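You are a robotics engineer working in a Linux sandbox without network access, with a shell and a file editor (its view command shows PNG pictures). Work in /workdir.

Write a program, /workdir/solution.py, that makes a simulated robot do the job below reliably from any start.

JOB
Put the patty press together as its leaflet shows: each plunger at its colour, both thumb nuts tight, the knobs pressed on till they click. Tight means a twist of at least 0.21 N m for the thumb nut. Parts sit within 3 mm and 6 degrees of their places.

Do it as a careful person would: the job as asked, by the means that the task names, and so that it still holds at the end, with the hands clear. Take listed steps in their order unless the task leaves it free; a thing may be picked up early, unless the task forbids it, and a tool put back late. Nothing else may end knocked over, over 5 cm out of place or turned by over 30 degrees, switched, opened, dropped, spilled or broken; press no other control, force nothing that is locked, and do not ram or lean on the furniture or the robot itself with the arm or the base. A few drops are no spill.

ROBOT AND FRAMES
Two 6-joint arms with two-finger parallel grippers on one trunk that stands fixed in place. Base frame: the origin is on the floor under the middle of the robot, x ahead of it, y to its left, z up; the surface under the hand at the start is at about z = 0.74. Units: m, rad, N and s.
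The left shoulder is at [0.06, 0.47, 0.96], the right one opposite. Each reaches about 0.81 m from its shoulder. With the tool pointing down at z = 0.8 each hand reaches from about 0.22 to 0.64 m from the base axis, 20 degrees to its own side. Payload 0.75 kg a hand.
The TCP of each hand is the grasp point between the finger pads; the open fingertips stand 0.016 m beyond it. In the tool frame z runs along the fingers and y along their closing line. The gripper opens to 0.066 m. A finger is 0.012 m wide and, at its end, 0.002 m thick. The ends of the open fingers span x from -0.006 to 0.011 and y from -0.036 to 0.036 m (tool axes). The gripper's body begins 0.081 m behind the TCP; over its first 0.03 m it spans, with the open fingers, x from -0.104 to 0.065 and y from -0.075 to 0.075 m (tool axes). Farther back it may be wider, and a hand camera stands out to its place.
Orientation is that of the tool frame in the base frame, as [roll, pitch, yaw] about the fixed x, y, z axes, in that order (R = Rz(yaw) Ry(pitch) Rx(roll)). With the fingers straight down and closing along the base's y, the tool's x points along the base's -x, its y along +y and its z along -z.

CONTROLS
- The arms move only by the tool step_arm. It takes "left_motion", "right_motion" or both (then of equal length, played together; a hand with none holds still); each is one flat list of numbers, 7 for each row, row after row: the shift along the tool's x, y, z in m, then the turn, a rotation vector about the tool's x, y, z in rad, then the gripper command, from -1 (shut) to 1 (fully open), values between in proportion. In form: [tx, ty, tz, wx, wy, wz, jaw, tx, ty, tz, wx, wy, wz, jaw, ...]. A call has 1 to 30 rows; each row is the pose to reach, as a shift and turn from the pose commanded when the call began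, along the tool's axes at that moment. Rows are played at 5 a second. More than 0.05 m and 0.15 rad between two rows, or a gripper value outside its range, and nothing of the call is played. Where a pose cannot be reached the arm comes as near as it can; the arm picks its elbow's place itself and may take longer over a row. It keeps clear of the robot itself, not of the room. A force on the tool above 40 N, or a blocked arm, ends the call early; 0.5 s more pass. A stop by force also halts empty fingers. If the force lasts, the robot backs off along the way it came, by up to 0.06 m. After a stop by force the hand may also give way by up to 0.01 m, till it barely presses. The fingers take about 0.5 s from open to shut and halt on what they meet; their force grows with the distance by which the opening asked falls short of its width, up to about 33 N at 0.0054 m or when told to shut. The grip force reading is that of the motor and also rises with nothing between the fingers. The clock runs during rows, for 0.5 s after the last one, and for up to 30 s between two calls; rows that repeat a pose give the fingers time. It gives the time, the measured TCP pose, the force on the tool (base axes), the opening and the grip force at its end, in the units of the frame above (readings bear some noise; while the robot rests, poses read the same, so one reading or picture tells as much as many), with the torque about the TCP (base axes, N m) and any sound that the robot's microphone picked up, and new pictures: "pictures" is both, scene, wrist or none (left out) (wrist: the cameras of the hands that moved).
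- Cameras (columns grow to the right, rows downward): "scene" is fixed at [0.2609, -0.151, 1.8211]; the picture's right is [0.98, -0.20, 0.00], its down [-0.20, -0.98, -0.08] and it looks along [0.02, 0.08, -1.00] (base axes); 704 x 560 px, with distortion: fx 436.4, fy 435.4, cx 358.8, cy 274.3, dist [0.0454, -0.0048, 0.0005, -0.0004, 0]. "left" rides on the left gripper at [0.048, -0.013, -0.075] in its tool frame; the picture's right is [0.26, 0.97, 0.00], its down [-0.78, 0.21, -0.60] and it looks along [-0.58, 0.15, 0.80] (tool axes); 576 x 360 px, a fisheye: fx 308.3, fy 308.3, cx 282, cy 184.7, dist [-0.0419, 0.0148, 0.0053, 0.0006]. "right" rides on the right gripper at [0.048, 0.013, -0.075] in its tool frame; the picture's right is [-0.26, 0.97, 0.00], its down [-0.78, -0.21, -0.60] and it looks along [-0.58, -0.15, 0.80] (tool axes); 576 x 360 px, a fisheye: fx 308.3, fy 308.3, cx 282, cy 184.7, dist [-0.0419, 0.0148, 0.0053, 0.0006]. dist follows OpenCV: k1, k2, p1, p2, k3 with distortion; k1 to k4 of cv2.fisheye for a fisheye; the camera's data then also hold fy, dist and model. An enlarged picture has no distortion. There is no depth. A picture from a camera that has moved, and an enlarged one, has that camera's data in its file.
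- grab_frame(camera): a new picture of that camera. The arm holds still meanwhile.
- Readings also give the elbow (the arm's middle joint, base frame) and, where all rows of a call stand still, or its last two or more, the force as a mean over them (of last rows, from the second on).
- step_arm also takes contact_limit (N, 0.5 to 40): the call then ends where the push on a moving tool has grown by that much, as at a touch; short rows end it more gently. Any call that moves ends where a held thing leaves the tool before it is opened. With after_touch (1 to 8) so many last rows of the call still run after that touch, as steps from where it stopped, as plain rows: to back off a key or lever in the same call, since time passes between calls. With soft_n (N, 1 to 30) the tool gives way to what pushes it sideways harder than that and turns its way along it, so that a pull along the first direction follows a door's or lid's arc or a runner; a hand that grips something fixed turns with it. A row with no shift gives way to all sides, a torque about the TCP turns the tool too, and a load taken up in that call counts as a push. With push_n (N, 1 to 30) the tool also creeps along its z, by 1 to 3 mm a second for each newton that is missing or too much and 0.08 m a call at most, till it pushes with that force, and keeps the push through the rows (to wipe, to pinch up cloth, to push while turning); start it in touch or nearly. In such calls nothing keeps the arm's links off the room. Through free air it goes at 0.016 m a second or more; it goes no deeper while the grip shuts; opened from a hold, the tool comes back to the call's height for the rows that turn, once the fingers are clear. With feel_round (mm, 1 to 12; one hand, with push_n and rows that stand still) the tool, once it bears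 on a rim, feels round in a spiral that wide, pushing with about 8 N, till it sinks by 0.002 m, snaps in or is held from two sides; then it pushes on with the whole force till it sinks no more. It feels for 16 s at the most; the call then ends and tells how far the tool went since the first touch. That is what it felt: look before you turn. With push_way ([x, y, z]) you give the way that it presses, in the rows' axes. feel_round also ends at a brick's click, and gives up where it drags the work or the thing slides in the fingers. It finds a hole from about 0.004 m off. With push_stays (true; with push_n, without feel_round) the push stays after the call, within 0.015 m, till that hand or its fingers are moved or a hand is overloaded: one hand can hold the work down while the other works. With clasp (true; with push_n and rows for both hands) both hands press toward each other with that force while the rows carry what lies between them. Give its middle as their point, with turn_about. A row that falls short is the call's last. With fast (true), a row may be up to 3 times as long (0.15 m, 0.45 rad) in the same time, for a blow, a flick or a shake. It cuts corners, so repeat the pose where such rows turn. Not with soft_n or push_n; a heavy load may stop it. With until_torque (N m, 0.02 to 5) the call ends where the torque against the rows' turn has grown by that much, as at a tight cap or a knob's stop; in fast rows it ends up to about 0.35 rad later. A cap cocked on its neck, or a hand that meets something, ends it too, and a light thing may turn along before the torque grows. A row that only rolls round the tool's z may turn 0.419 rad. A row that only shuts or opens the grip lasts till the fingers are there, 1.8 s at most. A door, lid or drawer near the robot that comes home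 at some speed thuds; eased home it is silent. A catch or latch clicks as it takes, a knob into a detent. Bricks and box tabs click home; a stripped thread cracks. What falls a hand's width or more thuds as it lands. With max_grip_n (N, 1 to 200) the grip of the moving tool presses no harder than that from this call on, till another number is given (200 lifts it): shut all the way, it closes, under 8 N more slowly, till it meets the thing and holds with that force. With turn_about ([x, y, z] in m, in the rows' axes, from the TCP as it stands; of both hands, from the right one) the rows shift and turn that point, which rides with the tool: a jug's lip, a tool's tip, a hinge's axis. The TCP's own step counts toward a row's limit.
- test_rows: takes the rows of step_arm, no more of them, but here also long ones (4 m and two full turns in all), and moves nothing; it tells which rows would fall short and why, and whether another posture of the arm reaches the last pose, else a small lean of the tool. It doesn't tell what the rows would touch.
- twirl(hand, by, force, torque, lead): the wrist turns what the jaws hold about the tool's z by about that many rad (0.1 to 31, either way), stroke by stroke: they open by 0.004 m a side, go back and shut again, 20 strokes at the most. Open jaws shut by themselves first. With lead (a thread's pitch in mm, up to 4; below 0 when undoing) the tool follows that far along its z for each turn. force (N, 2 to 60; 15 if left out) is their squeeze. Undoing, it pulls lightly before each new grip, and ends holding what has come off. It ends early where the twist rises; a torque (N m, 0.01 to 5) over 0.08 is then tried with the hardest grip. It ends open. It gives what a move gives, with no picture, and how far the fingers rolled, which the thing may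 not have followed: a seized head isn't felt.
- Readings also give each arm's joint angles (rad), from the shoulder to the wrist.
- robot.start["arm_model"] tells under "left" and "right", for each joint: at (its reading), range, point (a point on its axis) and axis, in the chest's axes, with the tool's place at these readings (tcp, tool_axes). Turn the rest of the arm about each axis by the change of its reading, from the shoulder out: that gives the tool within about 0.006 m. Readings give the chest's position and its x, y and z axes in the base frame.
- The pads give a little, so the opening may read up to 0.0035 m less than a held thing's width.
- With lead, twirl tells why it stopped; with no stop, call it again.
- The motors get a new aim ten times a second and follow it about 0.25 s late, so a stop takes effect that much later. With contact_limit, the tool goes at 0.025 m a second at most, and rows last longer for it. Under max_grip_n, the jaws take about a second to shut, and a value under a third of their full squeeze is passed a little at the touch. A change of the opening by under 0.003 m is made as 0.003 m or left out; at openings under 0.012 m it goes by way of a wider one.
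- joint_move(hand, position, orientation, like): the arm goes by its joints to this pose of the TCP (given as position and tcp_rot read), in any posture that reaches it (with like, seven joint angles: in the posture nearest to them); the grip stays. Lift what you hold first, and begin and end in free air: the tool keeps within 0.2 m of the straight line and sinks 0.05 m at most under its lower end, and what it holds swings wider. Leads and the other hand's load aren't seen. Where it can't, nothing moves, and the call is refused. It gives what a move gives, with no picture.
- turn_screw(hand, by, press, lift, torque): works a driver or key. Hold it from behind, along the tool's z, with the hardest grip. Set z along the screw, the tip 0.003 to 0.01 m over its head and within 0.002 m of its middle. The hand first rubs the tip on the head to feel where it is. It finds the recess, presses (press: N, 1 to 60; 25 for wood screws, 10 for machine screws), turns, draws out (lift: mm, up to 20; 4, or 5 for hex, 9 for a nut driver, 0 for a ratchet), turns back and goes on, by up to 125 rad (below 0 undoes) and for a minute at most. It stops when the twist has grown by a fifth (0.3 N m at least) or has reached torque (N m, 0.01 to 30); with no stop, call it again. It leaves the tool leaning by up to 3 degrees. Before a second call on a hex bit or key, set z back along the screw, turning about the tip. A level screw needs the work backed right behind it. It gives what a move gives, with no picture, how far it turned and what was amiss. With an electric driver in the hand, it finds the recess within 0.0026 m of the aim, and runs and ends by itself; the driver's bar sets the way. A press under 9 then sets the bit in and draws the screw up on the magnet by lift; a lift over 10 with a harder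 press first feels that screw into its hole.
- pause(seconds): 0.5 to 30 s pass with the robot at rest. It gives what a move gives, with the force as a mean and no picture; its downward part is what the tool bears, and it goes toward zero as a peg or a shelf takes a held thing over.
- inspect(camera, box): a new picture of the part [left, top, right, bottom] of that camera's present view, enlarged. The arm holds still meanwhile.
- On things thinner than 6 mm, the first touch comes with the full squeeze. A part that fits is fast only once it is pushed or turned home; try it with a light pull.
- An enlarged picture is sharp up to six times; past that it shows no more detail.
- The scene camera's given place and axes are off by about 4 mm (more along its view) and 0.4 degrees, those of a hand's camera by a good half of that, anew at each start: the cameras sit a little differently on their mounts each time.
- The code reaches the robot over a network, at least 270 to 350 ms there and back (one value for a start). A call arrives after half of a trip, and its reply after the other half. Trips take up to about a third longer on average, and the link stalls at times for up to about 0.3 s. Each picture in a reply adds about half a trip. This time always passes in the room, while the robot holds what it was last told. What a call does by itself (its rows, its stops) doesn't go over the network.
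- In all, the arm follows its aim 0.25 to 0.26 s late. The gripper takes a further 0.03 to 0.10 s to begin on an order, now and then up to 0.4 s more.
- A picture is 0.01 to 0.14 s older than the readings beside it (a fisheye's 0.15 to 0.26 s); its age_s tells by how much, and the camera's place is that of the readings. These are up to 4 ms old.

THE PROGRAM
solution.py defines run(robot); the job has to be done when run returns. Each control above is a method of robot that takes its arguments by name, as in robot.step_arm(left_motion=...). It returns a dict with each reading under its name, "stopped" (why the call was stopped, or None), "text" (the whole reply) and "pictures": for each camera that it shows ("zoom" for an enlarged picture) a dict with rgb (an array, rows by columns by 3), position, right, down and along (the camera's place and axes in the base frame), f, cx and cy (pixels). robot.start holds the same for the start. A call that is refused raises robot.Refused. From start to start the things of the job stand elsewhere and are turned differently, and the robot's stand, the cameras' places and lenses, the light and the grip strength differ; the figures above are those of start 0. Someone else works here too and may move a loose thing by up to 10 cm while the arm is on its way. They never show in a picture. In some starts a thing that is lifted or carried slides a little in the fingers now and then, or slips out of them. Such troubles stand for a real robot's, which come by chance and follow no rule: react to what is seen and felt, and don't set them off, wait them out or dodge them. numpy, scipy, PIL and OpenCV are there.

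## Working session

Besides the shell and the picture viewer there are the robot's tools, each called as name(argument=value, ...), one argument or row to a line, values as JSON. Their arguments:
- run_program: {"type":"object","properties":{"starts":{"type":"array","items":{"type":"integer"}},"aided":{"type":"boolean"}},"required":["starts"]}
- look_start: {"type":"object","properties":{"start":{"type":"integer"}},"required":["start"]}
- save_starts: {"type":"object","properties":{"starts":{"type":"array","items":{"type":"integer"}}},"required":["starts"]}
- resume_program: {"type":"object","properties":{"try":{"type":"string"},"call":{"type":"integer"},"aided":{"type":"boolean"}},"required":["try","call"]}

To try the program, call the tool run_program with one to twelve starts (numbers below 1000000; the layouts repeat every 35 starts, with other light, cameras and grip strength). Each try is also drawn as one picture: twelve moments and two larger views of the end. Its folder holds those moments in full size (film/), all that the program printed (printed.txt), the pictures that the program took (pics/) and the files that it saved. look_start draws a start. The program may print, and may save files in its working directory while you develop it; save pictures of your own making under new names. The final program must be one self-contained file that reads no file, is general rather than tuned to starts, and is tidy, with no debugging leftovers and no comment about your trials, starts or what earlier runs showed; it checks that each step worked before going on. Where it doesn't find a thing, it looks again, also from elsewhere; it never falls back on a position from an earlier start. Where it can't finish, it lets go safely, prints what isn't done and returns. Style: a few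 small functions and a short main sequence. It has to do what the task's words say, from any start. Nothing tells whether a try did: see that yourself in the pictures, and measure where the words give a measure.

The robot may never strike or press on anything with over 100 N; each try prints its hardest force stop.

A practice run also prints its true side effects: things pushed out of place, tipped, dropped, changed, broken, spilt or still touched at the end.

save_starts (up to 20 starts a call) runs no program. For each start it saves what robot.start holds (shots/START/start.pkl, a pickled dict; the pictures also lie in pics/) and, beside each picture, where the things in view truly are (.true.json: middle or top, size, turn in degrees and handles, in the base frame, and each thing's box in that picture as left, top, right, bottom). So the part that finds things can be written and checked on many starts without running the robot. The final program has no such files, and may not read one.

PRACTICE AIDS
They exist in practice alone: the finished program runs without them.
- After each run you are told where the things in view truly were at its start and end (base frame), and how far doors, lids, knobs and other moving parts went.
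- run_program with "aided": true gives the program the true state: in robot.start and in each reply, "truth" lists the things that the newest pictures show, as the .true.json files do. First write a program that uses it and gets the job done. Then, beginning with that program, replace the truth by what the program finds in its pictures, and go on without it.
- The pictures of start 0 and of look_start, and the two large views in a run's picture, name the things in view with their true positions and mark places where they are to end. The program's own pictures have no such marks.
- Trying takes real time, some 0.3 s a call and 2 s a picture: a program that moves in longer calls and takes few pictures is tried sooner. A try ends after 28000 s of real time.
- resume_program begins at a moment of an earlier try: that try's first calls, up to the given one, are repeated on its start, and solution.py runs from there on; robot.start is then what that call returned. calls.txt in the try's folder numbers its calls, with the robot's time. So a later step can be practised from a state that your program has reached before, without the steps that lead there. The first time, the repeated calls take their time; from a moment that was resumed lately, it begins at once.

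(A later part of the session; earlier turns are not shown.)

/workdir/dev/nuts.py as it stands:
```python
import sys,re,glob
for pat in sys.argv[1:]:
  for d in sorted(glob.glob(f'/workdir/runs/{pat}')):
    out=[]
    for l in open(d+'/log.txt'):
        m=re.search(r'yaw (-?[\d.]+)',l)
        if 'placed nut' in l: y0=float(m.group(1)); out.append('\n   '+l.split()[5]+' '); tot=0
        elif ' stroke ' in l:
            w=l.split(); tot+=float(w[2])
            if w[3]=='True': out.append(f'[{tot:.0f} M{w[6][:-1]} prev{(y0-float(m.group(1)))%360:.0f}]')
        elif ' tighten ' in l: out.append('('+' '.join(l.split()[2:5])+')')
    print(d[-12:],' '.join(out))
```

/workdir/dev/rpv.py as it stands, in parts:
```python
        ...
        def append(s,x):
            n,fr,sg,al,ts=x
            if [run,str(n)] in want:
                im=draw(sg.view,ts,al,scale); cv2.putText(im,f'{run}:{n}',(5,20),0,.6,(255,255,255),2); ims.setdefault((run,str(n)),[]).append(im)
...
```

run_program(
  starts=[147,217,177,179,186],
  aided=true,
)

```text
start 147: the program ran to its end; ended at 2370 s after 904 calls; force stops 0; side effects: none; picture: runs/042_start147/film.png
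truly, at the start (base frame, m): ejector disc middle [0.537, 0.426, 0.747], turned 20.0 degrees; mould ring middle [0.641, 0.01, 0.761], turned 63.0 degrees; red plunger middle [0.457, -0.145, 0.792], turned -98.0 degrees; ejector disc middle [0.619, 0.433, 0.747], turned 124.0 degrees; mould ring middle [0.669, 0.281, 0.761], turned -30.0 degrees; yellow plunger middle [0.351, -0.065, 0.792], turned -82.0 degrees; ejector disc middle [0.437, 0.364, 0.747], turned -34.0 degrees; mould ring middle [0.312, 0.431, 0.761], turned -103.0 degrees; green plunger middle [0.674, -0.068, 0.792], turned 175.0 degrees; bridge bar middle [0.412, 0.129, 0.746], turned -100.0 degrees; spacer tube middle [0.332, 0.029, 0.767], turned -145.0 degrees; spacer tube middle [0.653, -0.183, 0.767], turned -157.0 degrees; red plunger knob middle [0.355, -0.213, 0.753], turned -134.0 degrees; yellow plunger knob middle [0.43, -0.218, 0.753], turned 45.0 degrees; green plunger knob middle [0.567, -0.158, 0.753], turned -71.0 degrees; thumb nut middle [0.328, 0.158, 0.747], turned 101.0 degrees
truly, at the end (base frame, m): mould ring middle [0.521, 0.009, 0.775], turned 36.0 degrees; red plunger middle [0.521, 0.14, 0.821], turned -67.0 degrees; mould ring middle [0.521, 0.074, 0.775], turned -56.0 degrees; yellow plunger middle [0.521, 0.074, 0.821], turned -60.0 degrees; mould ring middle [0.52, 0.141, 0.775], turned -61.0 degrees; green plunger middle [0.522, 0.009, 0.821], turned 149.0 degrees; bridge bar middle [0.52, 0.075, 0.815], turned -90.0 degrees; spacer tube middle [0.52, 0.193, 0.781], turned -117.0 degrees; spacer tube middle [0.519, -0.043, 0.781], turned -137.0 degrees; red plunger knob middle [0.521, 0.14, 0.876], turned -89.0 degrees; yellow plunger knob middle [0.521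, 0.074, 0.876], turned 81.0 degrees; green plunger knob middle [0.522, 0.009, 0.876], turned -55.0 degrees; thumb nut middle [0.52, 0.193, 0.828], turned 80.0 degrees; thumb nut middle [0.52, -0.043, 0.828], turned 72.0 degrees; ketchup sample middle [0.405, 0.585, 0.76], turned -90.0 degrees; burger sauce sample middle [0.405, 0.503, 0.76], turned -90.0 degrees
The patty press is put together.

start 217: the program ran to its end; ended at 2604 s after 994 calls; force stops 0; side effects: none; picture: runs/042_start217/film.png
truly, at the start (base frame, m): ejector disc middle [0.536, 0.426, 0.747], turned 20.0 degrees; mould ring middle [0.641, 0.01, 0.761], turned 63.0 degrees; red plunger middle [0.457, -0.145, 0.792], turned -98.0 degrees; ejector disc middle [0.619, 0.433, 0.747], turned 124.0 degrees; mould ring middle [0.669, 0.281, 0.761], turned -30.0 degrees; yellow plunger middle [0.351, -0.064, 0.792], turned -82.0 degrees; ejector disc middle [0.437, 0.364, 0.747], turned -34.0 degrees; mould ring middle [0.312, 0.431, 0.761], turned -103.0 degrees; green plunger middle [0.674, -0.068, 0.792], turned 175.0 degrees; bridge bar middle [0.412, 0.129, 0.746], turned -100.0 degrees; spacer tube middle [0.332, 0.029, 0.767], turned -145.0 degrees; spacer tube middle [0.654, -0.183, 0.767], turned -157.0 degrees; red plunger knob middle [0.355, -0.213, 0.753], turned -134.0 degrees; yellow plunger knob middle [0.43, -0.218, 0.753], turned 45.0 degrees; green plunger knob middle [0.567, -0.158, 0.753], turned -71.0 degrees; thumb nut middle [0.328, 0.158, 0.747], turned 101.0 degrees
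truly, at the end (base frame, m): mould ring middle [0.522, 0.009, 0.775], turned 31.0 degrees; red plunger middle [0.521, 0.141, 0.821], turned -89.0 degrees; mould ring middle [0.522, 0.075, 0.775], turned -54.0 degrees; yellow plunger middle [0.522, 0.075, 0.821], turned -60.0 degrees; mould ring middle [0.521, 0.14, 0.775], turned -60.0 degrees; green plunger middle [0.521, 0.009, 0.821], turned 169.0 degrees; bridge bar middle [0.521, 0.074, 0.815], turned -90.0 degrees; spacer tube middle [0.52, 0.193, 0.781], turned -119.0 degrees; spacer tube middle [0.521, -0.043, 0.781], turned -147.0 degrees; red plunger knob middle [0.521, 0.141, 0.876], turned -90.0 degrees; yellow plunger knob middle [0.522, 0.075, 0.876], turned 90.0 degrees; green plunger knob middle [0.521, 0.009, 0.876], turned -56.0 degrees; thumb nut middle [0.521, 0.193, 0.828], turned 105.0 degrees; thumb nut middle [0.521, -0.043, 0.828], turned 72.0 degrees; ketchup sample middle [0.405, 0.585, 0.76], turned -90.0 degrees; burger sauce sample middle [0.405, 0.503, 0.76], turned -90.0 degrees
Looking again: the disc is not where it was.
The patty press is put together.

start 177: the program ran to its end; ended at 2364 s after 855 calls; force stops 0; side effects: none; picture: runs/042_start177/film.png
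truly, at the start (base frame, m): ejector disc middle [0.358, 0.265, 0.747], turned 160.0 degrees; mould ring middle [0.516, 0.114, 0.761], turned 179.0 degrees; red plunger middle [0.506, -0.273, 0.792], turned 80.0 degrees; ejector disc middle [0.5, 0.246, 0.747], turned -122.0 degrees; mould ring middle [0.373, 0.152, 0.761], turned 83.0 degrees; yellow plunger middle [0.417, -0.278, 0.792], turned -86.0 degrees; ejector disc middle [0.616, 0.15, 0.747], turned 164.0 degrees; mould ring middle [0.632, 0.02, 0.761], turned -157.0 degrees; green plunger middle [0.632, -0.233, 0.792], turned 4.0 degrees; bridge bar middle [0.431, -0.053, 0.746], turned -90.0 degrees; spacer tube middle [0.376, 0.027, 0.767], turned 85.0 degrees; spacer tube middle [0.627, -0.132, 0.767], turned -159.0 degrees; red plunger knob middle [0.348, -0.379, 0.753], turned 32.0 degrees; yellow plunger knob middle [0.431, -0.364, 0.753], turned 18.0 degrees; green plunger knob middle [0.571, -0.37, 0.753], turned 167.0 degrees; thumb nut middle [0.364, -0.053, 0.747], turned 51.0 degrees
truly, at the end (base frame, m): mould ring middle [0.522, -0.007, 0.775], turned 162.0 degrees; red plunger middle [0.522, -0.007, 0.821], turned 79.0 degrees; mould ring middle [0.521, -0.139, 0.775], turned 64.0 degrees; yellow plunger middle [0.52, -0.074, 0.821], turned -66.0 degrees; mould ring middle [0.521, -0.074, 0.775], turned -157.0 degrees; green plunger middle [0.521, -0.139, 0.821], turned 16.0 degrees; bridge bar middle [0.521, -0.074, 0.815], turned -90.0 degrees; spacer tube middle [0.52, -0.193, 0.781], turned 66.0 degrees; spacer tube middle [0.521, 0.044, 0.781], turned -118.0 degrees; red plunger knob middle [0.522, -0.007, 0.876], turned -11.0 degrees; yellow plunger knob middle [0.52,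 -0.074, 0.876], turned 43.0 degrees; green plunger knob middle [0.521, -0.139, 0.876], turned -169.0 degrees; thumb nut middle [0.521, 0.044, 0.828], turned 43.0 degrees; thumb nut middle [0.52, -0.192, 0.828], turned -130.0 degrees; ketchup sample middle [0.405, 0.435, 0.76], turned -90.0 degrees; tasting board middle [0.497, 0.655, 0.753], turned -90.0 degrees
The patty press is put together.

start 179: the program ran to its end; ended at 2825 s after 1062 calls; force stops 0; side effects: none; picture: runs/042_start179/film.png
truly, at the start (base frame, m): ejector disc middle [0.378, 0.149, 0.747], turned 172.0 degrees; mould ring middle [0.493, 0.218, 0.761], turned 88.0 degrees; red plunger middle [0.444, -0.238, 0.792], turned 104.0 degrees; ejector disc middle [0.445, 0.319, 0.747], turned 30.0 degrees; mould ring middle [0.621, 0.228, 0.761], turned 74.0 degrees; yellow plunger middle [0.371, -0.182, 0.792], turned 82.0 degrees; ejector disc middle [0.634, 0.323, 0.747], turned 125.0 degrees; mould ring middle [0.702, 0.117, 0.761], turned 19.0 degrees; green plunger middle [0.643, -0.217, 0.792], turned -7.0 degrees; bridge bar middle [0.474, -0.006, 0.746], turned -85.0 degrees; spacer tube middle [0.396, -0.059, 0.767], turned -155.0 degrees; spacer tube middle [0.605, 0.155, 0.767], turned 49.0 degrees; red plunger knob middle [0.533, -0.364, 0.753], turned -171.0 degrees; yellow plunger knob middle [0.569, -0.263, 0.753], turned 12.0 degrees; green plunger knob middle [0.671, -0.364, 0.753], turned 74.0 degrees; thumb nut middle [0.397, 0.018, 0.747], turned -101.0 degrees
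truly, at the end (base frame, m): mould ring middle [0.571, -0.092, 0.775], turned 53.0 degrees; red plunger middle [0.572, 0.038, 0.821], turned 145.0 degrees; mould ring middle [0.571, 0.039, 0.775], turned 50.0 degrees; yellow plunger middle [0.572, -0.026, 0.821], turned 51.0 degrees; mould ring middle [0.572, -0.026, 0.775], turned -7.0 degrees; green plunger middle [0.572, -0.092, 0.821], turned 7.0 degrees; bridge bar middle [0.571, -0.027, 0.815], turned -90.0 degrees; spacer tube middle [0.571, -0.144, 0.781], turned -168.0 degrees; spacer tube middle [0.57, 0.092, 0.781], turned 47.0 degrees; red plunger knob middle [0.572, 0.038, 0.876], turned -121.0 degrees; yellow plunger knob middle [0.572, -0.026, 0.876], turned 10.0 degrees; green plunger knob middle [0.572, -0.092, 0.876], turned 99.0 degrees; thumb nut middle [0.57, 0.091, 0.828], turned -111.0 degrees; thumb nut middle [0.57, -0.145, 0.828], turned 91.0 degrees; ketchup sample middle [0.455, 0.485, 0.76], turned -90.0 degrees; burger sauce sample middle [0.455, 0.403, 0.76], turned -90.0 degrees
The patty press is put together.

start 186: the program ran to its end; ended at 2498 s after 948 calls; force stops 0; side effects: none; picture: runs/042_start186/film.png
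truly, at the start (base frame, m): ejector disc middle [0.485, 0.364, 0.747], turned -139.0 degrees; mould ring middle [0.357, 0.025, 0.761], turned 170.0 degrees; red plunger middle [0.462, -0.202, 0.792], turned -93.0 degrees; ejector disc middle [0.656, 0.23, 0.747], turned -165.0 degrees; mould ring middle [0.542, 0.235, 0.761], turned -126.0 degrees; yellow plunger middle [0.383, -0.176, 0.792], turned 118.0 degrees; ejector disc middle [0.705, 0.368, 0.747], turned 149.0 degrees; mould ring middle [0.648, 0.036, 0.761], turned -176.0 degrees; green plunger middle [0.561, -0.216, 0.792], turned -88.0 degrees; bridge bar middle [0.433, 0.031, 0.746], turned -90.0 degrees; spacer tube middle [0.39, 0.278, 0.767], turned -109.0 degrees; spacer tube middle [0.638, -0.067, 0.767], turned -166.0 degrees; red plunger knob middle [0.415, -0.276, 0.753], turned -39.0 degrees; yellow plunger knob middle [0.548, -0.28, 0.753], turned -48.0 degrees; green plunger knob middle [0.638, -0.258, 0.753], turned -175.0 degrees; thumb nut middle [0.405, 0.213, 0.747], turned 104.0 degrees
truly, at the end (base frame, m): mould ring middle [0.518, -0.042, 0.775], turned 152.0 degrees; red plunger middle [0.521, 0.089, 0.821], turned -45.0 degrees; mould ring middle [0.521, 0.089, 0.775], turned -139.0 degrees; yellow plunger middle [0.52, 0.023, 0.821], turned 103.0 degrees; mould ring middle [0.519, 0.023, 0.775], turned -176.0 degrees; green plunger middle [0.518, -0.043, 0.821], turned -74.0 degrees; bridge bar middle [0.518, 0.024, 0.815], turned -91.0 degrees; spacer tube middle [0.52, 0.142, 0.781], turned -109.0 degrees; red plunger knob middle [0.521, 0.089, 0.876], turned -2.0 degrees; yellow plunger knob middle [0.52, 0.023, 0.876], turned -12.0 degrees; green plunger knob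 middle [0.518, -0.043, 0.876], turned -151.0 degrees; thumb nut middle [0.52, 0.142, 0.828], turned 90.0 degrees; thumb nut middle [0.517, -0.094, 0.828], turned -47.0 degrees; ketchup sample middle [0.405, 0.535, 0.76], turned -90.0 degrees; burger sauce sample middle [0.405, 0.453, 0.76], turned -90.0 degrees; barbecue sauce sample middle [0.493, 0.535, 0.76], turned -90.0 degrees
The patty press is put together.
```

```bash
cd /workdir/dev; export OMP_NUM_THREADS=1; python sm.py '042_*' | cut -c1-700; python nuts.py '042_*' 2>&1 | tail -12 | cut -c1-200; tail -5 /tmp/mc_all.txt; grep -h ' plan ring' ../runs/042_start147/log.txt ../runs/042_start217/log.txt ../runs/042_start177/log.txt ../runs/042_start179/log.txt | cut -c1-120
```

```text
042_start147 di di(2@42) di(2@66) ri[q0.0@96] ri ri pl[q0.0@167] pl* pl pl sp sp ba(4@339) nu T2174:-0.30 T20:-0.28 nu T2198:-0.21 T25:-0.30 kn* kn* kn P20 kn P24 kn(3@858)[q0.0@858] P16 {'snap'} []
042_start177 di* di di di ri[q0.0@113] ri* ri[q0.0@159] ri pl pl pl sp* sp sp ba nu T2178:-0.35 T2:-0.24 nu T2244:-0.33 T16:-0.39 kn P24 kn P16 kn[q0.0@820] P24 {'snap'} []
042_start179 di* di di* di(2@95) di ri* ri[q0.0@174] ri[q0.0@196] sp* ri[q0.0@248] pl* pl pl pl sp sp ba(2@446) nu T2193:-0.14 T1:-0.23 nu T2184:-0.43 T29:-0.20 kn* kn P20 kn P24 kn P24 {'snap'} []
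042_start186 di di di ri ri[q0.0@112] ri pl* pl pl pl sp sp ba nu T2218:-0.38 T20:-0.38 nu T2198:-0.27 T10:-0.23 kn* kn P24 kn P20 kn P20 {'snap'} []
042_start217 
   !23 the disc is not where it was
    di di(2@53) di ri* ri ri[q0.47@152] ri[q0.48@172] pl* pl[q0.0@231] pl pl sp(2@310) sp ba(5@384) nu T2179:-0.13 T7:-0.26 nu T2176:-0.25 T31:-0.16 kn* kn* kn P20 kn[q0.0@924] P24 kn P24 {'snap'} []
042_start177 
   7.93]  (left 36.05 90.00) [2178 M-0.35 prev23] (left 36.13 90.00) [2180 M-0.24 prev24] 
   6.72]  (right 11.94 110.00) [2244 M-0.33 prev67] (right 11.92 110.00) [2260 M-0.39 prev68]
042_start179 
   7.92]  (left 36.13 80.00) [2193 M-0.14 prev28] (left 36.22 80.00) [2195 M-0.23 prev28] 
   4.75]  (right 32.11 90.00) [2184 M-0.43 prev25] (right 32.47 90.00) [2213 M-0.20 prev29]
042_start186 
   8.18]  (right 36.04 100.00) [2218 M-0.38 prev9] (right 36.14 100.00) [2238 M-0.38 prev12] 
   6.43]  (left 8.04 100.00) [2198 M-0.27 prev9] (left 8.11 100.00) [2208 M-0.23 prev12]
042_start217 
   7.60]  (right 40.14 100.00) [2179 M-0.13 prev8] (right 32.31 80.00) [2186 M-0.26 prev8] 
   6.81]  (left 12.06 110.00) [2176 M-0.25 prev11] (left 12.14 110.00) [2206 M-0.16 prev15]
19 51 62s 17 
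22 0 81s 20 pl*:0,0h50(0) kn*:0,0h19(0) kn*:0,0h19(0)
22 51 85s 20 pl*:0,0h50(0) kn*:0,0h19(0) kn*:0,0h19(0)
24 0 100s 17 ba:12,12h10(1)/28,28h10(9)
24 51 82s 17 ba:12,12h10(1)/28,28h10(9)
96 plan ring 11.10 [[left 52.00 52.00 [0.74 0.06] [1.36 1.77]]] 
119 plan ring 0.96 [[left 24.00 24.00 [0.96 0.29] [1.21 0.33]]] 
134 plan ring 0.51 [[left 8.00 8.00 [2.37 2.63] [0.94 1.34]]] 
102 plan ring 10.77 [[left 52.00 52.00 [0.71 0.67] [1.09 1.74]]] relay
128 plan ring 1.28 [[left 28.00 28.00 [0.90 0.59] [0.93 0.58]]] 
152 plan ring 0.91 [[left 20.00 20.00 [0.83 0.26] [1.11 0.28]]] 
172 plan ring 0.42 [[left 8.00 8.00 [2.35 2.64] [0.95 1.34]]] 
113 plan ring 8.79 [[left 44.00 44.00 [0.76 -0.01] [0.88 -0.49]]] 
131 plan ring 2.62 [[left 0.00 0.00 [1.69 2.26] [1.55 2.26]]] relay
159 plan ring 1.83 [[left 28.00 28.00 [1.51 -2.39] [0.84 -2.36]]] 
175 plan ring 0.62 [[right 16.00 16.00 [0.90 -0.49] [1.23 -0.94]]] 
147 plan ring 3.63 [[left 0.00 0.00 [1.39 -1.59] [1.47 -1.59]]] relay
174 plan ring 2.38 [[left 32.00 32.00 [1.37 -2.37] [0.88 -2.32]]] 
196 plan ring 1.48 [[right 24.00 24.00 [0.90 2.43] [0.91 2.21]]] 
248 plan ring 10.04 [[left 48.00 48.00 [0.72 0.50] [0.88 0.95]]] 
```

View /workdir/runs/042_start147/film.png

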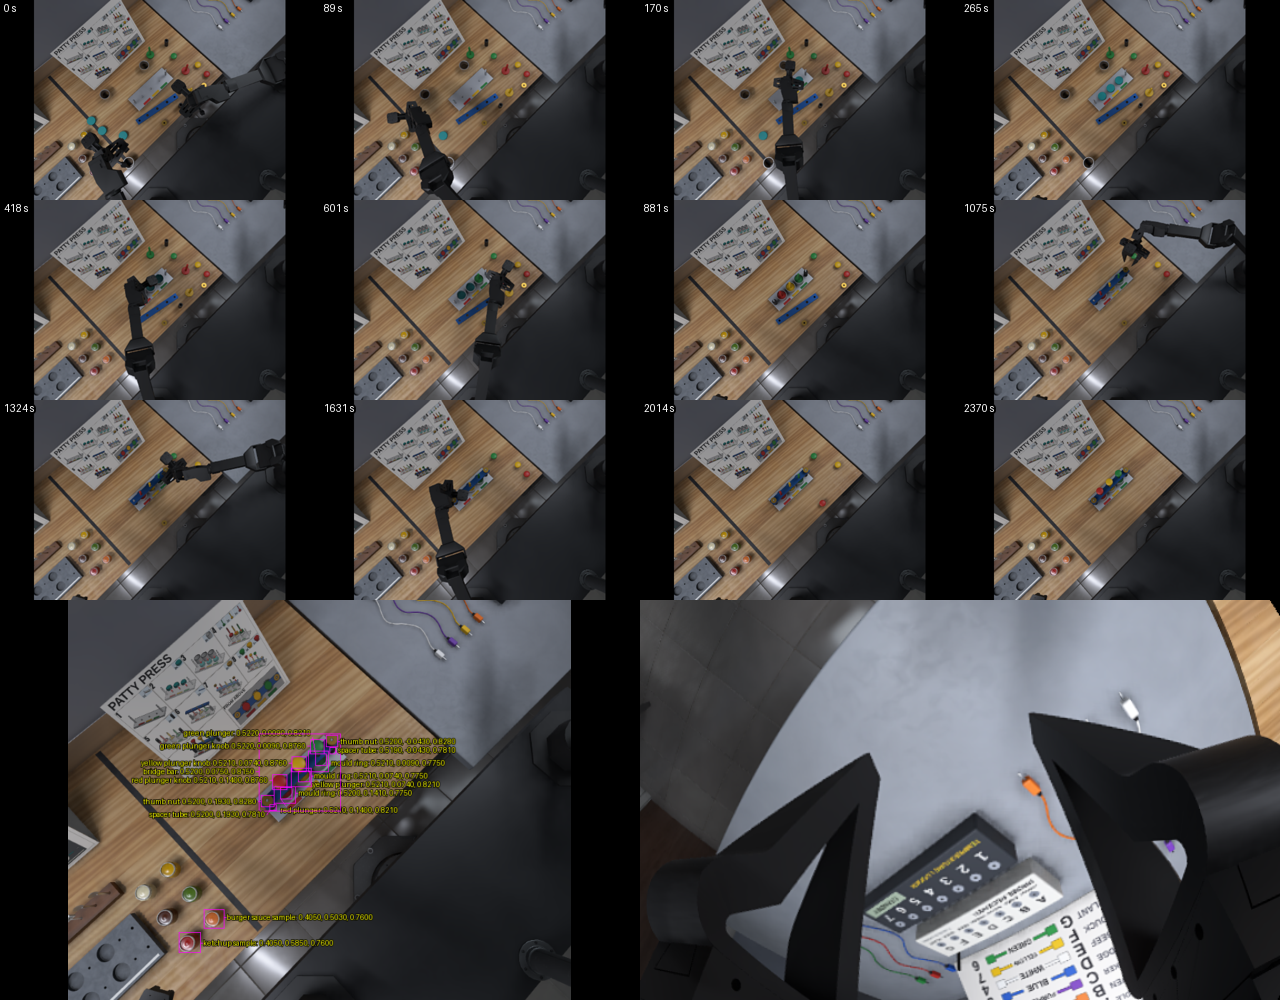

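```bash
cd /workdir/dev; export OMP_NUM_THREADS=1; cat nuts.py; grep -h 'stroke' ../runs/042_start217/log.txt | cut -c1-190 | awk 'NR<=3 || (NR>=19 && NR<=28) || NR>=42'; grep -h 'placed nut' ../runs/042_start217/log.txt; cat e9.py | head -50
```

```text
import sys,re,glob
for pat in sys.argv[1:]:
  for d in sorted(glob.glob(f'/workdir/runs/{pat}')):
    out=[]
    for l in open(d+'/log.txt'):
        m=re.search(r'yaw (-?[\d.]+)',l)
        if 'placed nut' in l: y0=float(m.group(1)); out.append('\n   '+l.split()[5]+' '); tot=0
        elif ' stroke ' in l:
            w=l.split(); tot+=float(w[2])
            if w[3]=='True': out.append(f'[{tot:.0f} M{w[6][:-1]} prev{(y0-float(m.group(1)))%360:.0f}]')
        elif ' tighten ' in l: out.append('('+' '.join(l.split()[2:5])+')')
    print(d[-12:],' '.join(out))
481 stroke 100.00 False [0.06 -0.09 0.15] 28.40 [2.10 -1.13 0.19] true [0.52, -0.043, 0.836] tilt 0 yaw -14.0
487 stroke 100.00 False [0.16 -0.15 0.06] 28.80 [1.40 -1.43 -0.56] true [0.52, -0.043, 0.835] tilt 0 yaw -113.0
492 stroke 100.00 False [0.02 0.16 0.06] 28.40 [1.81 -0.92 0.00] true [0.521, -0.043, 0.835] tilt 0 yaw 144.0
576 stroke 100.00 False [-0.05 0.17 -0.01] 28.40 [3.31 -1.70 -1.15] true [0.521, -0.043, 0.829] tilt 0 yaw -13.0
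581 stroke 100.00 False [0.16 -0.16 0.02] 28.80 [2.61 -1.90 1.20] true [0.521, -0.043, 0.829] tilt 0 yaw -110.0
586 stroke 100.00 False [-0.13 0.11 -0.11] 28.80 [2.11 -1.81 0.56] true [0.521, -0.043, 0.829] tilt 0 yaw 149.0
591 stroke 78.54 True [-0.21 -0.03 -0.13] 28.40 [3.09 -0.76 0.39] true [0.521, -0.044, 0.828] tilt 0 yaw 72.0
606 stroke 7.36 True [-0.04 -0.18 -0.26] 28.40 [-0.76 -0.50 0.75] true [0.521, -0.044, 0.828] tilt 0 yaw 72.0
640 stroke 110.00 False [-0.04 0.05 0.08] 29.20 [-2.49 -0.42 -1.12] true [0.52, 0.192, 0.836] tilt 0 yaw 11.0
646 stroke 110.00 False [-0.05 -0.01 0.10] 28.40 [-2.61 -0.33 -0.25] true [0.52, 0.192, 0.835] tilt 0 yaw -98.0
654 stroke 110.00 False [-0.05 0.07 0.05] 28.80 [-2.52 -0.43 -0.69] true [0.52, 0.193, 0.835] tilt 0 yaw 151.0
662 stroke 110.00 False [0.03 0.02 0.09] 28.80 [-2.53 -0.64 -0.01] true [0.52, 0.193, 0.834] tilt 0 yaw 41.0
671 stroke 110.00 False [-0.07 0.09 -0.09] 28.40 [-1.72 0.18 -0.64] true [0.52, 0.193, 0.834] tilt 0 yaw -68.0
788 stroke 110.00 False [0.05 0.08 0.05] 28.80 [-2.27 -0.64 -0.71] true [0.521, 0.193, 0.829] tilt 0 yaw -168.0
797 stroke 85.53 True [-0.09 0.07 -0.25] 28.40 [-1.19 -0.44 -0.64] true [0.521, 0.193, 0.828] tilt 0 yaw 109.0
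811 stroke 30.83 True [0.05 0.06 -0.16] 28.40 [-0.03 -1.99 -0.36] true [0.521, 0.193, 0.828] tilt 0 yaw 105.0
473 placed nut [0.00 0.00 7.60] 0.86 true [0.52, -0.043, 0.836] tilt 0 yaw 80.0
633 placed nut [0.00 0.00 6.81] 0.78 true [0.52, 0.192, 0.836] tilt 0 yaw 120.0
def push_steps(b,arm,tool,forces,tag,seat):
    for f in forces:
        j=arm.joints_for(tool)
        try: r=b.play([arm],[[j]*2],[-f*UP]*2)
        except Missed as e: log('STOP',e); break
        log(tag,f,gap(tool,arm.tool)[:3]*1e3,r[arm.side+'_wrist_force'],arm.width*1e3,truth_of('knob',seat))
    b.play([arm],[[arm.joints_for(tool)]*2])
def run(robot):
    robot=Rec(robot); b=restore(robot,STATE)
    for k in range(3):
        if k:
            note('state',b)
            leg=plan_leg(b,*next_task(b,'knob')); part=leg.part; arm=leg.team[0].arm; arms=[arm]; goal=leg.goal
            b.grasp(part,leg.team)
            if k==1:
                for off in (3.5,2.5,1.5):
                    at=b.insert(arms,shifted(goal,np.array([0,off*MM,0])),10*MM,15*MM); log('off',off,gap(goal,at)*1e3,truth_of('knob',goal))
            at=b.insert(arms,goal,10*MM,15*MM); log('at',gap(goal,at)*1e3,truth_of('knob',goal)); note('state',b)
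        else:
            arm=[a for a in b.arms if a.held][0]; arms=[arm]; part=arm.held; goal=pose(seat_of(b,'knob',66)[:3,3],(arm.tool@arm.grip)[:3,:3])
        part.frame=goal; tool=arm.tool
        r=b.let_go(arms,part); b.look(arm,r).refit(part,b.things,[1.5*MM]*2+[1*MM]+[1*DEG]*2+[0]); log('released',gap(goal,part.frame)*1e3,truth_of('knob',goal))
        b.set_jaws(arms,0.0)
        top=carry(part.frame,part.height*UP); tip=np.array([2.3,0,16.9])*MM
        on=pose(top-tool[:3,:3]@tip,tool[:3,:3])
        b.align(arms,[shifted(on,7*MM*UP)]); b.play(arms,line_paths(arms,[on],3*MM))
        push_steps(b,arm,on,(4,8,12,16,20,24,28,32,36),'top',goal)
        r=b.move(arms,[backed(on,25*MM)],look=True); arm.opening=.05
        part.frame=goal; part.fitted=True
    b.park(); note('state',b)
```

```bash
cd /workdir/dev; ls -d ../runs/01[4-7]*; cat e6.py | head -40; echo ......; cat e7.py | head -40; echo .....; cat e8.py | head -40
```

```text
../runs/014_start1
../runs/015_start1
../runs/016_start1
../runs/017_start1
def run(robot):
    robot=Rec(robot); b=Bench(robot); b.survey(); rng=np.random.default_rng(1)
    for arm in b.arms: b.find_feet(arm)
    for arm in b.arms[::-1]:
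        mine=[p for p in b.parts if min(b.arms,key=lambda a:norm(p.place-a.shoulder)) is arm]
        done=set(); targets=[]
        for p in sorted(mine,key=lambda p:norm(p.place-arm.shoulder)):
            if p.kind not in done and norm((p.place-arm.shoulder)[:2])<.6:
                done.add(p.kind); pt=p.place if p.kind!='bar' else carry(p.frame,(0,.1*np.sign(arm.shoulder[1]),0))
                targets.append((pt+UP*(height_of(p)+.022),(-25,0,30)))
        s=np.sign(arm.shoulder[1])
        targets+=[(carry(b.base.frame,(0,s*.1185,.125)),(-20,15,30)),(carry(b.base.frame,(0,s*.045,.07)),(-25,25))]
        cloud=b.cloud()
        for pt,leans in targets:
            for lean in leans:
                arm.opening=float(rng.choice([.066,.05,.035,.02]))
                T=[grasp_pose(pt,h,lean*DEG) for h in HEADINGS]
                T=[t for t in T if arm.reaches(t,.05) and clearance(arm.body(t,.066),cloud)>.012]
                if T:
                    t=T[rng.integers(len(T))]; b.look(arm,b.travel(arm,t,look=True))
    for arm in b.arms: b.park(arm)
......
def run(robot):
    robot=Rec(robot); b=restore(robot,STATE); arm=[a for a in b.arms if a.held][0]; nut=arm.held
    seat=min((seat_of(b,'nut',y) for y in POSTS),key=lambda s:norm(s[:3,3]-arm.tool[:3,3]))
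    goal=pose(seat[:3,3],(arm.tool@arm.grip)[:3,:3]); axis=goal[:3,3]
    first=shifted(goal@inv(arm.grip),0*UP)
    angle=Strokes(arm,nut,goal,10*MM,b.cloud(nut)).stroke(first)[1]; log('stroke',angle)
    at=lambda a:shifted(twist(np.r_[0,0,0,-a*UP],axis)@first,left*UP)
    left=7.3*MM; total=0
    def tell(name,r): log(name,total,-turn_of(arm.tool[:3,:3]@first[:3,:3].T)[2]/DEG,gap(first,arm.tool)[2]*1e3,arm.width*1e3,r[arm.side+'_wrist_torque'],-np.dot(r[arm.side+'_wrist_torque'],arm.reading[:3,2]),r[arm.side+'_grasp_force'],r['stopped'],[(t['centre'][2]*1e3,t['yaw']) for t in r.get('truth',[]) if 'nut' in t['name']][:1])
    for k in range(20):
        if k<18:
            r=b.play([arm],line_paths([arm],[at(angle)],.01,.12)); total+=angle; tell('turn',r)
        else:
            note('state',b)
            for a in np.r_[np.arange(.05,.8,.05),1.2,1.6]: r=b.play([arm],line_paths([arm],[at(a)],.01,.12)); tell('step %.1f'%(a/DEG),r)
        left=max(0,7.3*MM-total*1.25*MM/2/np.pi)
        b.set_jaws([arm],.042); arm.held=None
        b.play([arm],line_paths([arm],[at(0)],.01,.12)); b.align([arm],[at(0)],1*MM)
        tell('shut',b.set_jaws([arm],0.0))
    b.set_jaws([arm],.042); b.move([arm],[shifted(arm.tool,.04*UP)],look=True); nut.fitted=True; nut.frame=goal; note('state',b)
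.....
def push_steps(b,arm,tool,forces,tag,seat):
    for f in forces:
        j=arm.joints_for(tool)
        try: r=b.play([arm],[[j]*2],[-f*UP]*2)
        except Missed as e: log('STOP',e); break
        log(tag,f,gap(tool,arm.tool)[:3]*1e3,r[arm.side+'_wrist_force'],arm.width*1e3,truth_of('knob',seat))
    b.play([arm],[[arm.joints_for(tool)]*2])
def run(robot):
    robot=Rec(robot); b=restore(robot,STATE)
    for a in b.arms: a.load=0.0; a.jolted=True
    for a in b.arms: b.joint_move(a,b.rest_pose(a))
    for a in b.arms: b.align([a],[shifted(b.rest_pose(a),np.array([.15,-.1*np.sign(a.shoulder[1]),-.1]))])
    try: fit_all(b,'nut')
    except Failed as e: print(e)
    for k in range(3):
        note('state',b)
        leg=plan_leg(b,*next_task(b,'knob')); part=leg.part; arm=leg.team[0].arm; arms=[arm]; goal=leg.goal
        b.grasp(part,leg.team)
        if k==1:
            for off in (3,2,1.2):
                at=b.insert(arms,shifted(goal,np.array([0,off*MM,0])),10*MM,15*MM); log('off',off,gap(goal,at)*1e3,truth_of('knob',goal))
        at=b.insert(arms,goal,10*MM,15*MM); log('at',gap(goal,at)*1e3,truth_of('knob',goal)); note('state',b)
        if k<2: push_steps(b,arm,arm.tool,(4,8,12,16,20,24)[:6-4*k],'held',goal)
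        part.frame=arm.tool@arm.grip; tool=arm.tool
        r=b.let_go(arms,part); b.look(arm,r).refit(part,b.things,[1.5*MM]*2+[3*MM]+[2*DEG]*2+[0]); log('released',gap(goal,part.frame)*1e3,truth_of('knob',goal))
        b.set_jaws(arms,0.0)
        top=carry(part.frame,part.height*UP); tip=np.array([2.3,0,16.9])*MM
        on=pose(top-tool[:3,:3]@tip,tool[:3,:3])
        b.align(arms,[shifted(on,6*MM*UP)]); b.play(arms,line_paths(arms,[on],3*MM))
        push_steps(b,arm,on,(4,8,12,16,20,24,28,32),'top',goal)
        r=b.move(arms,[backed(on,25*MM)],look=True); arm.opening=.05
        part.frame=goal; part.fitted=True
    b.park(); note('state',b)
```

```bash
cd /workdir/dev; python nuts.py '022_*' '024_*' '026_*' '035_*' '040_*' '041_*' '042_*' 2>/dev/null > /tmp/nuts.txt; python - <<'E'
import re,collections
fin=[]
for l in open('/tmp/nuts.txt'):
    p=re.findall(r'\[(\d+) M(-?[\d.]+) prev(\d+)\]',l); lean=re.findall(r'\((?:left|right) (-?[\d.]+)',l)
    if p: fin.append((int(p[-1][2]),int(p[0][2]),round(abs(float(lean[0]))),len(p)))
print(len(fin)); print(sorted(collections.Counter(f[0] for f in fin).items()))
print(sorted(f for f in fin if f[0]<11 or f[0]>340))
E
```

```text
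84
[(8, 2), (9, 3), (10, 8), (11, 10), (12, 11), (13, 5), (14, 5), (15, 4), (16, 2), (17, 2), (22, 2), (24, 3), (25, 1), (26, 2), (27, 4), (28, 2), (29, 2), (30, 1), (32, 1), (33, 1), (34, 2), (39, 1), (40, 1), (60, 1), (68, 1), (69, 1), (71, 1), (72, 1), (74, 2), (129, 1), (132, 1)]
[(8, 7, 28, 2), (8, 8, 40, 2), (9, 7, 16, 2), (9, 9, 16, 2), (9, 9, 16, 2), (10, 4, 20, 2), (10, 9, 12, 2), (10, 9, 16, 2), (10, 9, 20, 2), (10, 10, 4, 2), (10, 10, 16, 2), (10, 10, 32, 2), (10, 10, 40, 2)]
```

```bash
cd /workdir/dev; grep -h 'step \|turn \|shut ' ../runs/016_start1/log.txt | cut -c1-170 | tail -48; grep -n "placed nut\|yaw" ../runs/013_start1/log.txt | tail -3 | cut -c1-200;  grep -h 'step \|turn ' ../runs/016_start1/log.txt | head -4 | cut -c1-170; grep -h 'step \|turn ' ../runs/015_start1/log.txt | cut -c1-170 | tail -5
```

```text
139 step 37.2 37.70 37.16 12.10 0.00 [0.02 -0.10 0.07] 0.04 19.30 None [[828.00 -71.00]]
140 step 40.1 37.70 40.03 12.42 0.00 [-0.01 -0.03 0.07] 0.06 19.50 None [[828.00 -71.00]]
141 step 43.0 37.70 42.93 12.29 0.00 [0.08 0.07 -0.08] -0.07 19.60 None [[828.00 -71.00]]
142 step 68.8 37.70 68.56 11.96 0.00 [-0.02 -0.02 0.08] 0.07 20.10 None [[828.00 -71.00]]
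143 step 91.7 37.70 91.37 11.85 0.00 [-0.01 -0.03 0.06] 0.05 19.30 None [[828.00 -71.00]]
```

```bash
cd /workdir/dev; ls ../runs/01[456]_start1; for r in 014 015 016; do echo == $r; cat ../runs/${r}_start1/log.txt ../runs/${r}_start1/printed.txt 2>/dev/null | grep -i 'stroke\|step\|turn\|tight\|placed nut' | cut -c1-160 | tail -32; done
```

```text
../runs/014_start1:
calls.txt
film
film.png
log.pkl
log.txt
pics
printed.txt
solution.py

../runs/015_start1:
calls.txt
film
film.png
log.pkl
log.txt
pics
printed.txt
solution.py

../runs/016_start1:
calls.txt
film
film.png
log.pkl
log.txt
pics
printed.txt
solution.py
== 014
0 stroke 2.09
1 turn 0 2.09 2.09 [0.38 -0.64 7.66] 29.00 [-0.22 -0.19 0.16] [-10.90 7.60 -3.20] None [836.00]
5 turn 1 2.10 4.19 [-0.35 0.04 7.39] 29.00 [-0.05 -0.11 0.07] [-0.80 0.10 0.60] None [835.00]
9 turn 2 2.09 6.28 [-0.78 0.38 7.71] 29.00 [-0.11 -0.16 0.05] [-5.50 4.00 0.70] None [835.00]
13 turn 3 2.10 8.38 [-3.23 -0.54 7.61] 28.70 [0.03 0.06 0.09] [-8.50 5.70 0.90] None [834.00]
17 turn 4 2.10 10.48 [-4.43 -1.30 8.54] 28.70 [-0.02 -0.07 0.18] [-8.80 4.70 1.50] None [834.00]
21 turn 5 2.10 12.58 [-1.73 -0.28 8.71] 28.40 [0.10 0.17 0.06] [8.00 -5.80 5.40] None [833.00]
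25 turn 6 2.10 14.68 [-2.08 -0.68 9.19] 28.40 [-0.06 0.01 0.07] [-7.00 5.10 0.70] None [833.00]
29 turn 7 2.10 16.78 [-3.25 -0.47 7.78] 28.40 [-0.16 -0.20 0.15] [-15.10 10.70 0.20] None [833.00]
33 turn 8 2.10 18.88 [-3.89 -1.01 7.65] 28.40 [-0.05 -0.01 0.03] [-0.50 -0.80 3.70] None [832.00]
37 turn 9 2.10 20.98 [-1.85 -0.73 9.16] 28.40 [-0.31 -0.13 0.09] [-14.20 9.50 0.40] None [832.00]
41 turn 10 2.10 23.08 [-1.89 -0.43 7.64] 28.40 [-0.31 -0.10 0.08] [-13.30 9.50 0.20] None [831.00]
45 turn 11 2.10 25.18 [-1.39 -0.40 7.70] 28.40 [-0.07 -0.08 0.08] [-4.00 1.40 0.30] None [831.00]
49 turn 12 2.09 27.27 [-0.46 0.28 7.47] 28.40 [-0.27 -0.23 0.16] [-10.80 6.70 0.50] None [831.00]
53 turn 13 2.10 29.36 [-0.99 -0.04 6.78] 28.40 [-0.24 -0.01 0.07] [-3.80 1.90 0.80] None [830.00]
57 turn 14 2.10 31.46 [-1.07 0.41 6.14] 28.40 [0.24 0.29 0.00] [8.00 -5.90 4.30] None [830.00]
61 turn 15 2.10 33.56 [-3.76 -1.01 7.76] 28.40 [0.37 0.28 -0.01] [6.80 -5.40 6.90] None [829.00]
65 turn 16 2.10 35.66 [-2.78 -0.42 6.36] 28.40 [0.03 0.30 0.10] [0.00 1.20 2.90] None [829.00]
69 turn 17 2.10 37.75 [-1.78 -0.97 6.86] 28.40 [-0.24 0.01 0.08] [-1.50 0.60 0.60] None [828.00]
73 turn 18 0.38 38.13 [-1.89 1.02 6.54] 28.40 [0.02 0.16 -0.38] [2.20 -0.70 0.70] stopped in row 5 (left hand): the torque grew by the amount asked; the command
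78 turn 19 2.08 40.21 [3.48 -2.35 16.93] 0.00 [0.05 0.02 -0.03] [-0.50 -0.50 -0.50] None [828.00]
82 turn 20 2.08 42.29 [3.91 -1.73 17.19] 0.00 [0.03 -0.02 -0.01] [-6.20 4.20 -0.40] None [828.00]
86 turn 21 2.08 44.38 [4.75 -1.86 16.99] 0.00 [0.05 0.08 -0.09] [0.80 -0.20 0.40] None [828.00]
90 turn 22 2.08 46.46 [3.53 -1.66 14.59] 0.00 [-0.07 -0.07 0.03] [-3.30 1.90 -1.70] None [828.00]
94 turn 23 2.07 48.53 [3.91 -0.86 14.40] 0.00 [0.02 -0.03 0.05] [-2.00 1.60 -0.90] None [828.00]
left joints allow a turn about the tool's z of: [2.793, -3.142]
== 015
104 step 8.6 37.70 8.15 0.27 28.40 [-0.07 -0.13 0.09] 0.08 25.50 None [[828.00 -52.00]]
105 step 11.5 37.70 11.14 0.25 28.40 [-0.07 -0.24 0.17] 0.14 25.00 None [[828.00 -55.00]]
106 step 14.3 37.70 14.00 0.30 28.40 [0.00 -0.20 0.15] 0.12 24.90 None [[828.00 -58.00]]
107 step 17.2 37.70 16.81 0.36 28.40 [-0.03 -0.18 0.17] 0.14 25.20 None [[828.00 -61.00]]
108 step 20.1 37.70 19.43 0.31 28.40 [-0.12 -0.20 0.21] 0.19 25.00 None [[828.00 -63.00]]
109 step 22.9 37.70 21.84 0.25 28.40 [0.00 0.35 0.26] 0.32 25.00 None [[828.00 -65.00]]
110 step 25.8 37.70 24.77 0.29 28.40 [-0.27 -0.07 0.33] 0.34 25.10 None [[828.00 -68.00]]
111 step 28.6 37.70 27.75 0.33 28.40 [-0.22 -0.15 0.35] 0.33 24.80 None [[828.00 -70.00]]
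112 step 31.5 37.70 30.81 0.35 28.70 [-0.22 -0.11 0.34] 0.33 24.80 None [[828.00 -70.00]]
113 step 34.4 37.70 33.71 0.37 29.00 [-0.20 -0.03 0.28] 0.28 25.00 None [[828.00 -70.00]]
114 step 37.2 37.70 36.42 0.67 29.00 [-0.05 -0.09 0.32] 0.30 24.90 None [[828.00 -70.00]]
115 step 40.1 37.70 39.57 0.71 29.00 [-0.05 -0.08 0.32] 0.30 24.90 None [[828.00 -71.00]]
116 step 43.0 37.70 42.51 0.58 29.00 [0.02 0.39 0.12] 0.20 25.20 None [[828.00 -71.00]]
117 step 68.8 37.70 68.10 0.88 28.70 [-0.10 -0.17 0.19] 0.14 25.50 None [[828.00 -71.00]]
118 step 91.7 37.70 90.12 -1.18 0.00 [0.05 0.05 0.02] 0.04 15.70 stopped in row 7 (left hand): the held thing left the tool; the commanded pose is now the measu
127 step 2.9 37.70 2.22 8.27 28.10 [-0.12 -0.01 0.25] 0.26 24.90 None [[828.00 -71.00]]
128 step 5.7 37.70 5.66 11.72 0.00 [0.07 0.08 0.01] 0.01 19.50 stopped in row 4 (left hand): the held thing left the tool; the commanded pose is now the measure
129 step 8.6 37.70 8.42 11.80 0.00 [-0.03 0.00 -0.06] -0.05 19.80 None [[828.00 -71.00]]
130 step 11.5 37.70 11.26 11.88 0.00 [0.13 0.12 -0.03] -0.03 19.90 None [[828.00 -71.00]]
131 step 14.3 37.70 14.21 12.05 0.00 [0.02 0.07 -0.05] -0.04 19.60 None [[828.00 -71.00]]
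132 step 17.2 37.70 17.10 12.20 0.00 [0.15 0.17 -0.01] -0.00 19.40 None [[828.00 -71.00]]
133 step 20.1 37.70 20.06 12.38 0.00 [0.11 0.13 -0.02] -0.01 19.90 None [[828.00 -71.00]]
134 step 22.9 37.70 22.75 12.40 0.00 [0.04 0.06 0.01] 0.02 19.30 None [[828.00 -71.00]]
135 step 25.8 37.70 25.75 12.43 0.00 [-0.01 -0.08 0.03] 0.01 19.70 None [[828.00 -71.00]]
136 step 28.6 37.70 28.73 12.26 0.00 [0.02 0.07 0.01] 0.02 19.80 None [[828.00 -71.00]]
137 step 31.5 37.70 31.27 12.30 0.00 [0.04 -0.04 0.06] 0.05 19.90 None [[828.00 -71.00]]
138 step 34.4 37.70 34.46 12.19 0.00 [0.06 0.00 0.02] 0.01 18.80 None [[828.00 -71.00]]
139 step 37.2 37.70 37.16 12.10 0.00 [0.02 -0.10 0.07] 0.04 19.30 None [[828.00 -71.00]]
140 step 40.1 37.70 40.03 12.42 0.00 [-0.01 -0.03 0.07] 0.06 19.50 None [[828.00 -71.00]]
141 step 43.0 37.70 42.93 12.29 0.00 [0.08 0.07 -0.08] -0.07 19.60 None [[828.00 -71.00]]
142 step 68.8 37.70 68.56 11.96 0.00 [-0.02 -0.02 0.08] 0.07 20.10 None [[828.00 -71.00]]
143 step 91.7 37.70 91.37 11.85 0.00 [-0.01 -0.03 0.06] 0.05 19.30 None [[828.00 -71.00]]
== 016
33 stroke 105.00 [0.01] 28.70 [0.90 -0.10 1.16] true [0.47, -0.143, 0.836] tilt 0 yaw -79.0
38 stroke 105.00 [0.07] 29.00 [-0.49 -1.04 -0.93] true [0.47, -0.143, 0.835] tilt 0 yaw 176.0
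43 stroke 105.00 [0.02] 28.40 [-0.47 -0.73 0.04] true [0.47, -0.143, 0.835] tilt 0 yaw 73.0
49 stroke 105.00 [-0.01] 29.00 [-1.25 -0.88 0.32] true [0.469, -0.143, 0.834] tilt 0 yaw -32.0
58 stroke 105.00 [0.12] 28.40 [-1.60 -1.20 -0.45] true [0.469, -0.143, 0.834] tilt 0 yaw -136.0
63 stroke 105.00 [-0.02] 29.00 [-1.82 -1.16 -1.39] true [0.469, -0.143, 0.834] tilt 0 yaw 119.0
69 stroke 105.00 [-0.02] 28.40 [-1.90 -1.51 1.65] true [0.469, -0.143, 0.833] tilt 0 yaw 15.0
75 stroke 105.00 [-0.04] 29.00 [-1.90 -1.26 -1.52] true [0.469, -0.143, 0.833] tilt 0 yaw -90.0
80 stroke 105.00 [0.00] 28.40 [-0.94 -0.89 1.55] true [0.469, -0.143, 0.833] tilt 0 yaw 165.0
87 stroke 105.00 [0.01] 29.00 [-1.89 -1.45 0.41] true [0.469, -0.143, 0.832] tilt 0 yaw 60.0
96 stroke 105.00 [-0.09] 28.40 [-1.85 -1.30 -0.38] true [0.469, -0.143, 0.832] tilt 0 yaw -45.0
105 stroke 105.00 [-0.01] 29.00 [-1.52 -1.41 -0.28] true [0.469, -0.143, 0.832] tilt 0 yaw -149.0
114 stroke 105.00 [-0.02 0.08 -0.00 0.04] 28.40 [-1.31 -1.16 0.30] true [0.469, -0.143, 0.831] tilt 0 yaw 106.0
123 stroke 105.00 [-0.05 -0.01 0.11 0.02] 29.00 [-2.11 -1.68 -0.02] true [0.469, -0.143, 0.831] tilt 0 yaw 2.0
131 stroke 105.00 [-0.06 -0.01 0.05 0.01] 28.40 [-1.36 -1.41 -1.28] true [0.469, -0.143, 0.83] tilt 0 yaw -104.0
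140 stroke 105.00 [-0.00 -0.06 0.10 -0.04] 29.00 [-1.39 -1.18 -0.74] true [0.469, -0.143, 0.83] tilt 0 yaw 152.0
148 stroke 105.00 [0.00 0.07 0.02 -0.07] 28.40 [-1.54 -1.29 -0.53] true [0.469, -0.143, 0.83] tilt 0 yaw 47.0
156 stroke 105.00 [0.00 -0.04 0.03 -0.05] 29.00 [-1.09 -0.73 -0.60] true [0.469, -0.143, 0.829] tilt 0 yaw -58.0
164 stroke 105.00 [0.12 0.06 -0.04 0.02] 28.40 [-1.72 -1.32 0.51] true [0.469, -0.143, 0.829] tilt 0 yaw -164.0
173 stroke 105.00 [0.08 0.05 -0.02 -0.08] 29.00 [-1.96 -1.44 -1.83] true [0.469, -0.143, 0.829] tilt 0 yaw 92.0
182 stroke 78.75 [-0.04 0.05 0.26] 28.40 [-1.02 -1.34 -1.78] true [0.469, -0.143, 0.828] tilt 0 yaw 14.0
191 stroke 24.00 [0.14 0.00 0.24 0.39] 28.40 [0.14 -0.85 -1.12] true [0.469, -0.143, 0.828] tilt 0 yaw 10.0
199 stroke 24.00 [0.30 0.09 0.09 0.28] 28.40 [0.87 -2.27 2.26] true [0.469, -0.143, 0.828] tilt 0 yaw 10.0
207 stroke 24.00 [0.25 0.21 0.03 0.41] 28.40 [-0.06 1.45 -0.17] true [0.469, -0.143, 0.828] tilt 0 yaw 9.0
210 placed nut [0.00 0.00 8.42] 0.72 true [0.469, -0.143, 0.828] tilt 0 yaw 9.0
REFUSED step_arm row 1 steps farther than a row can; nothing moved
    if k<2: push_steps(b,arm,arm.tool,(4,8,12,16,20,24)[:6-4*k],'held',goal)
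  File "solution.py", line 1365, in push_steps
    reply = self.call('step_arm', pictures='wrist' if look and rows is calls[-1] else 'none', **motions, **options)
Refused: row 1 steps farther than a row can; nothing moved
```

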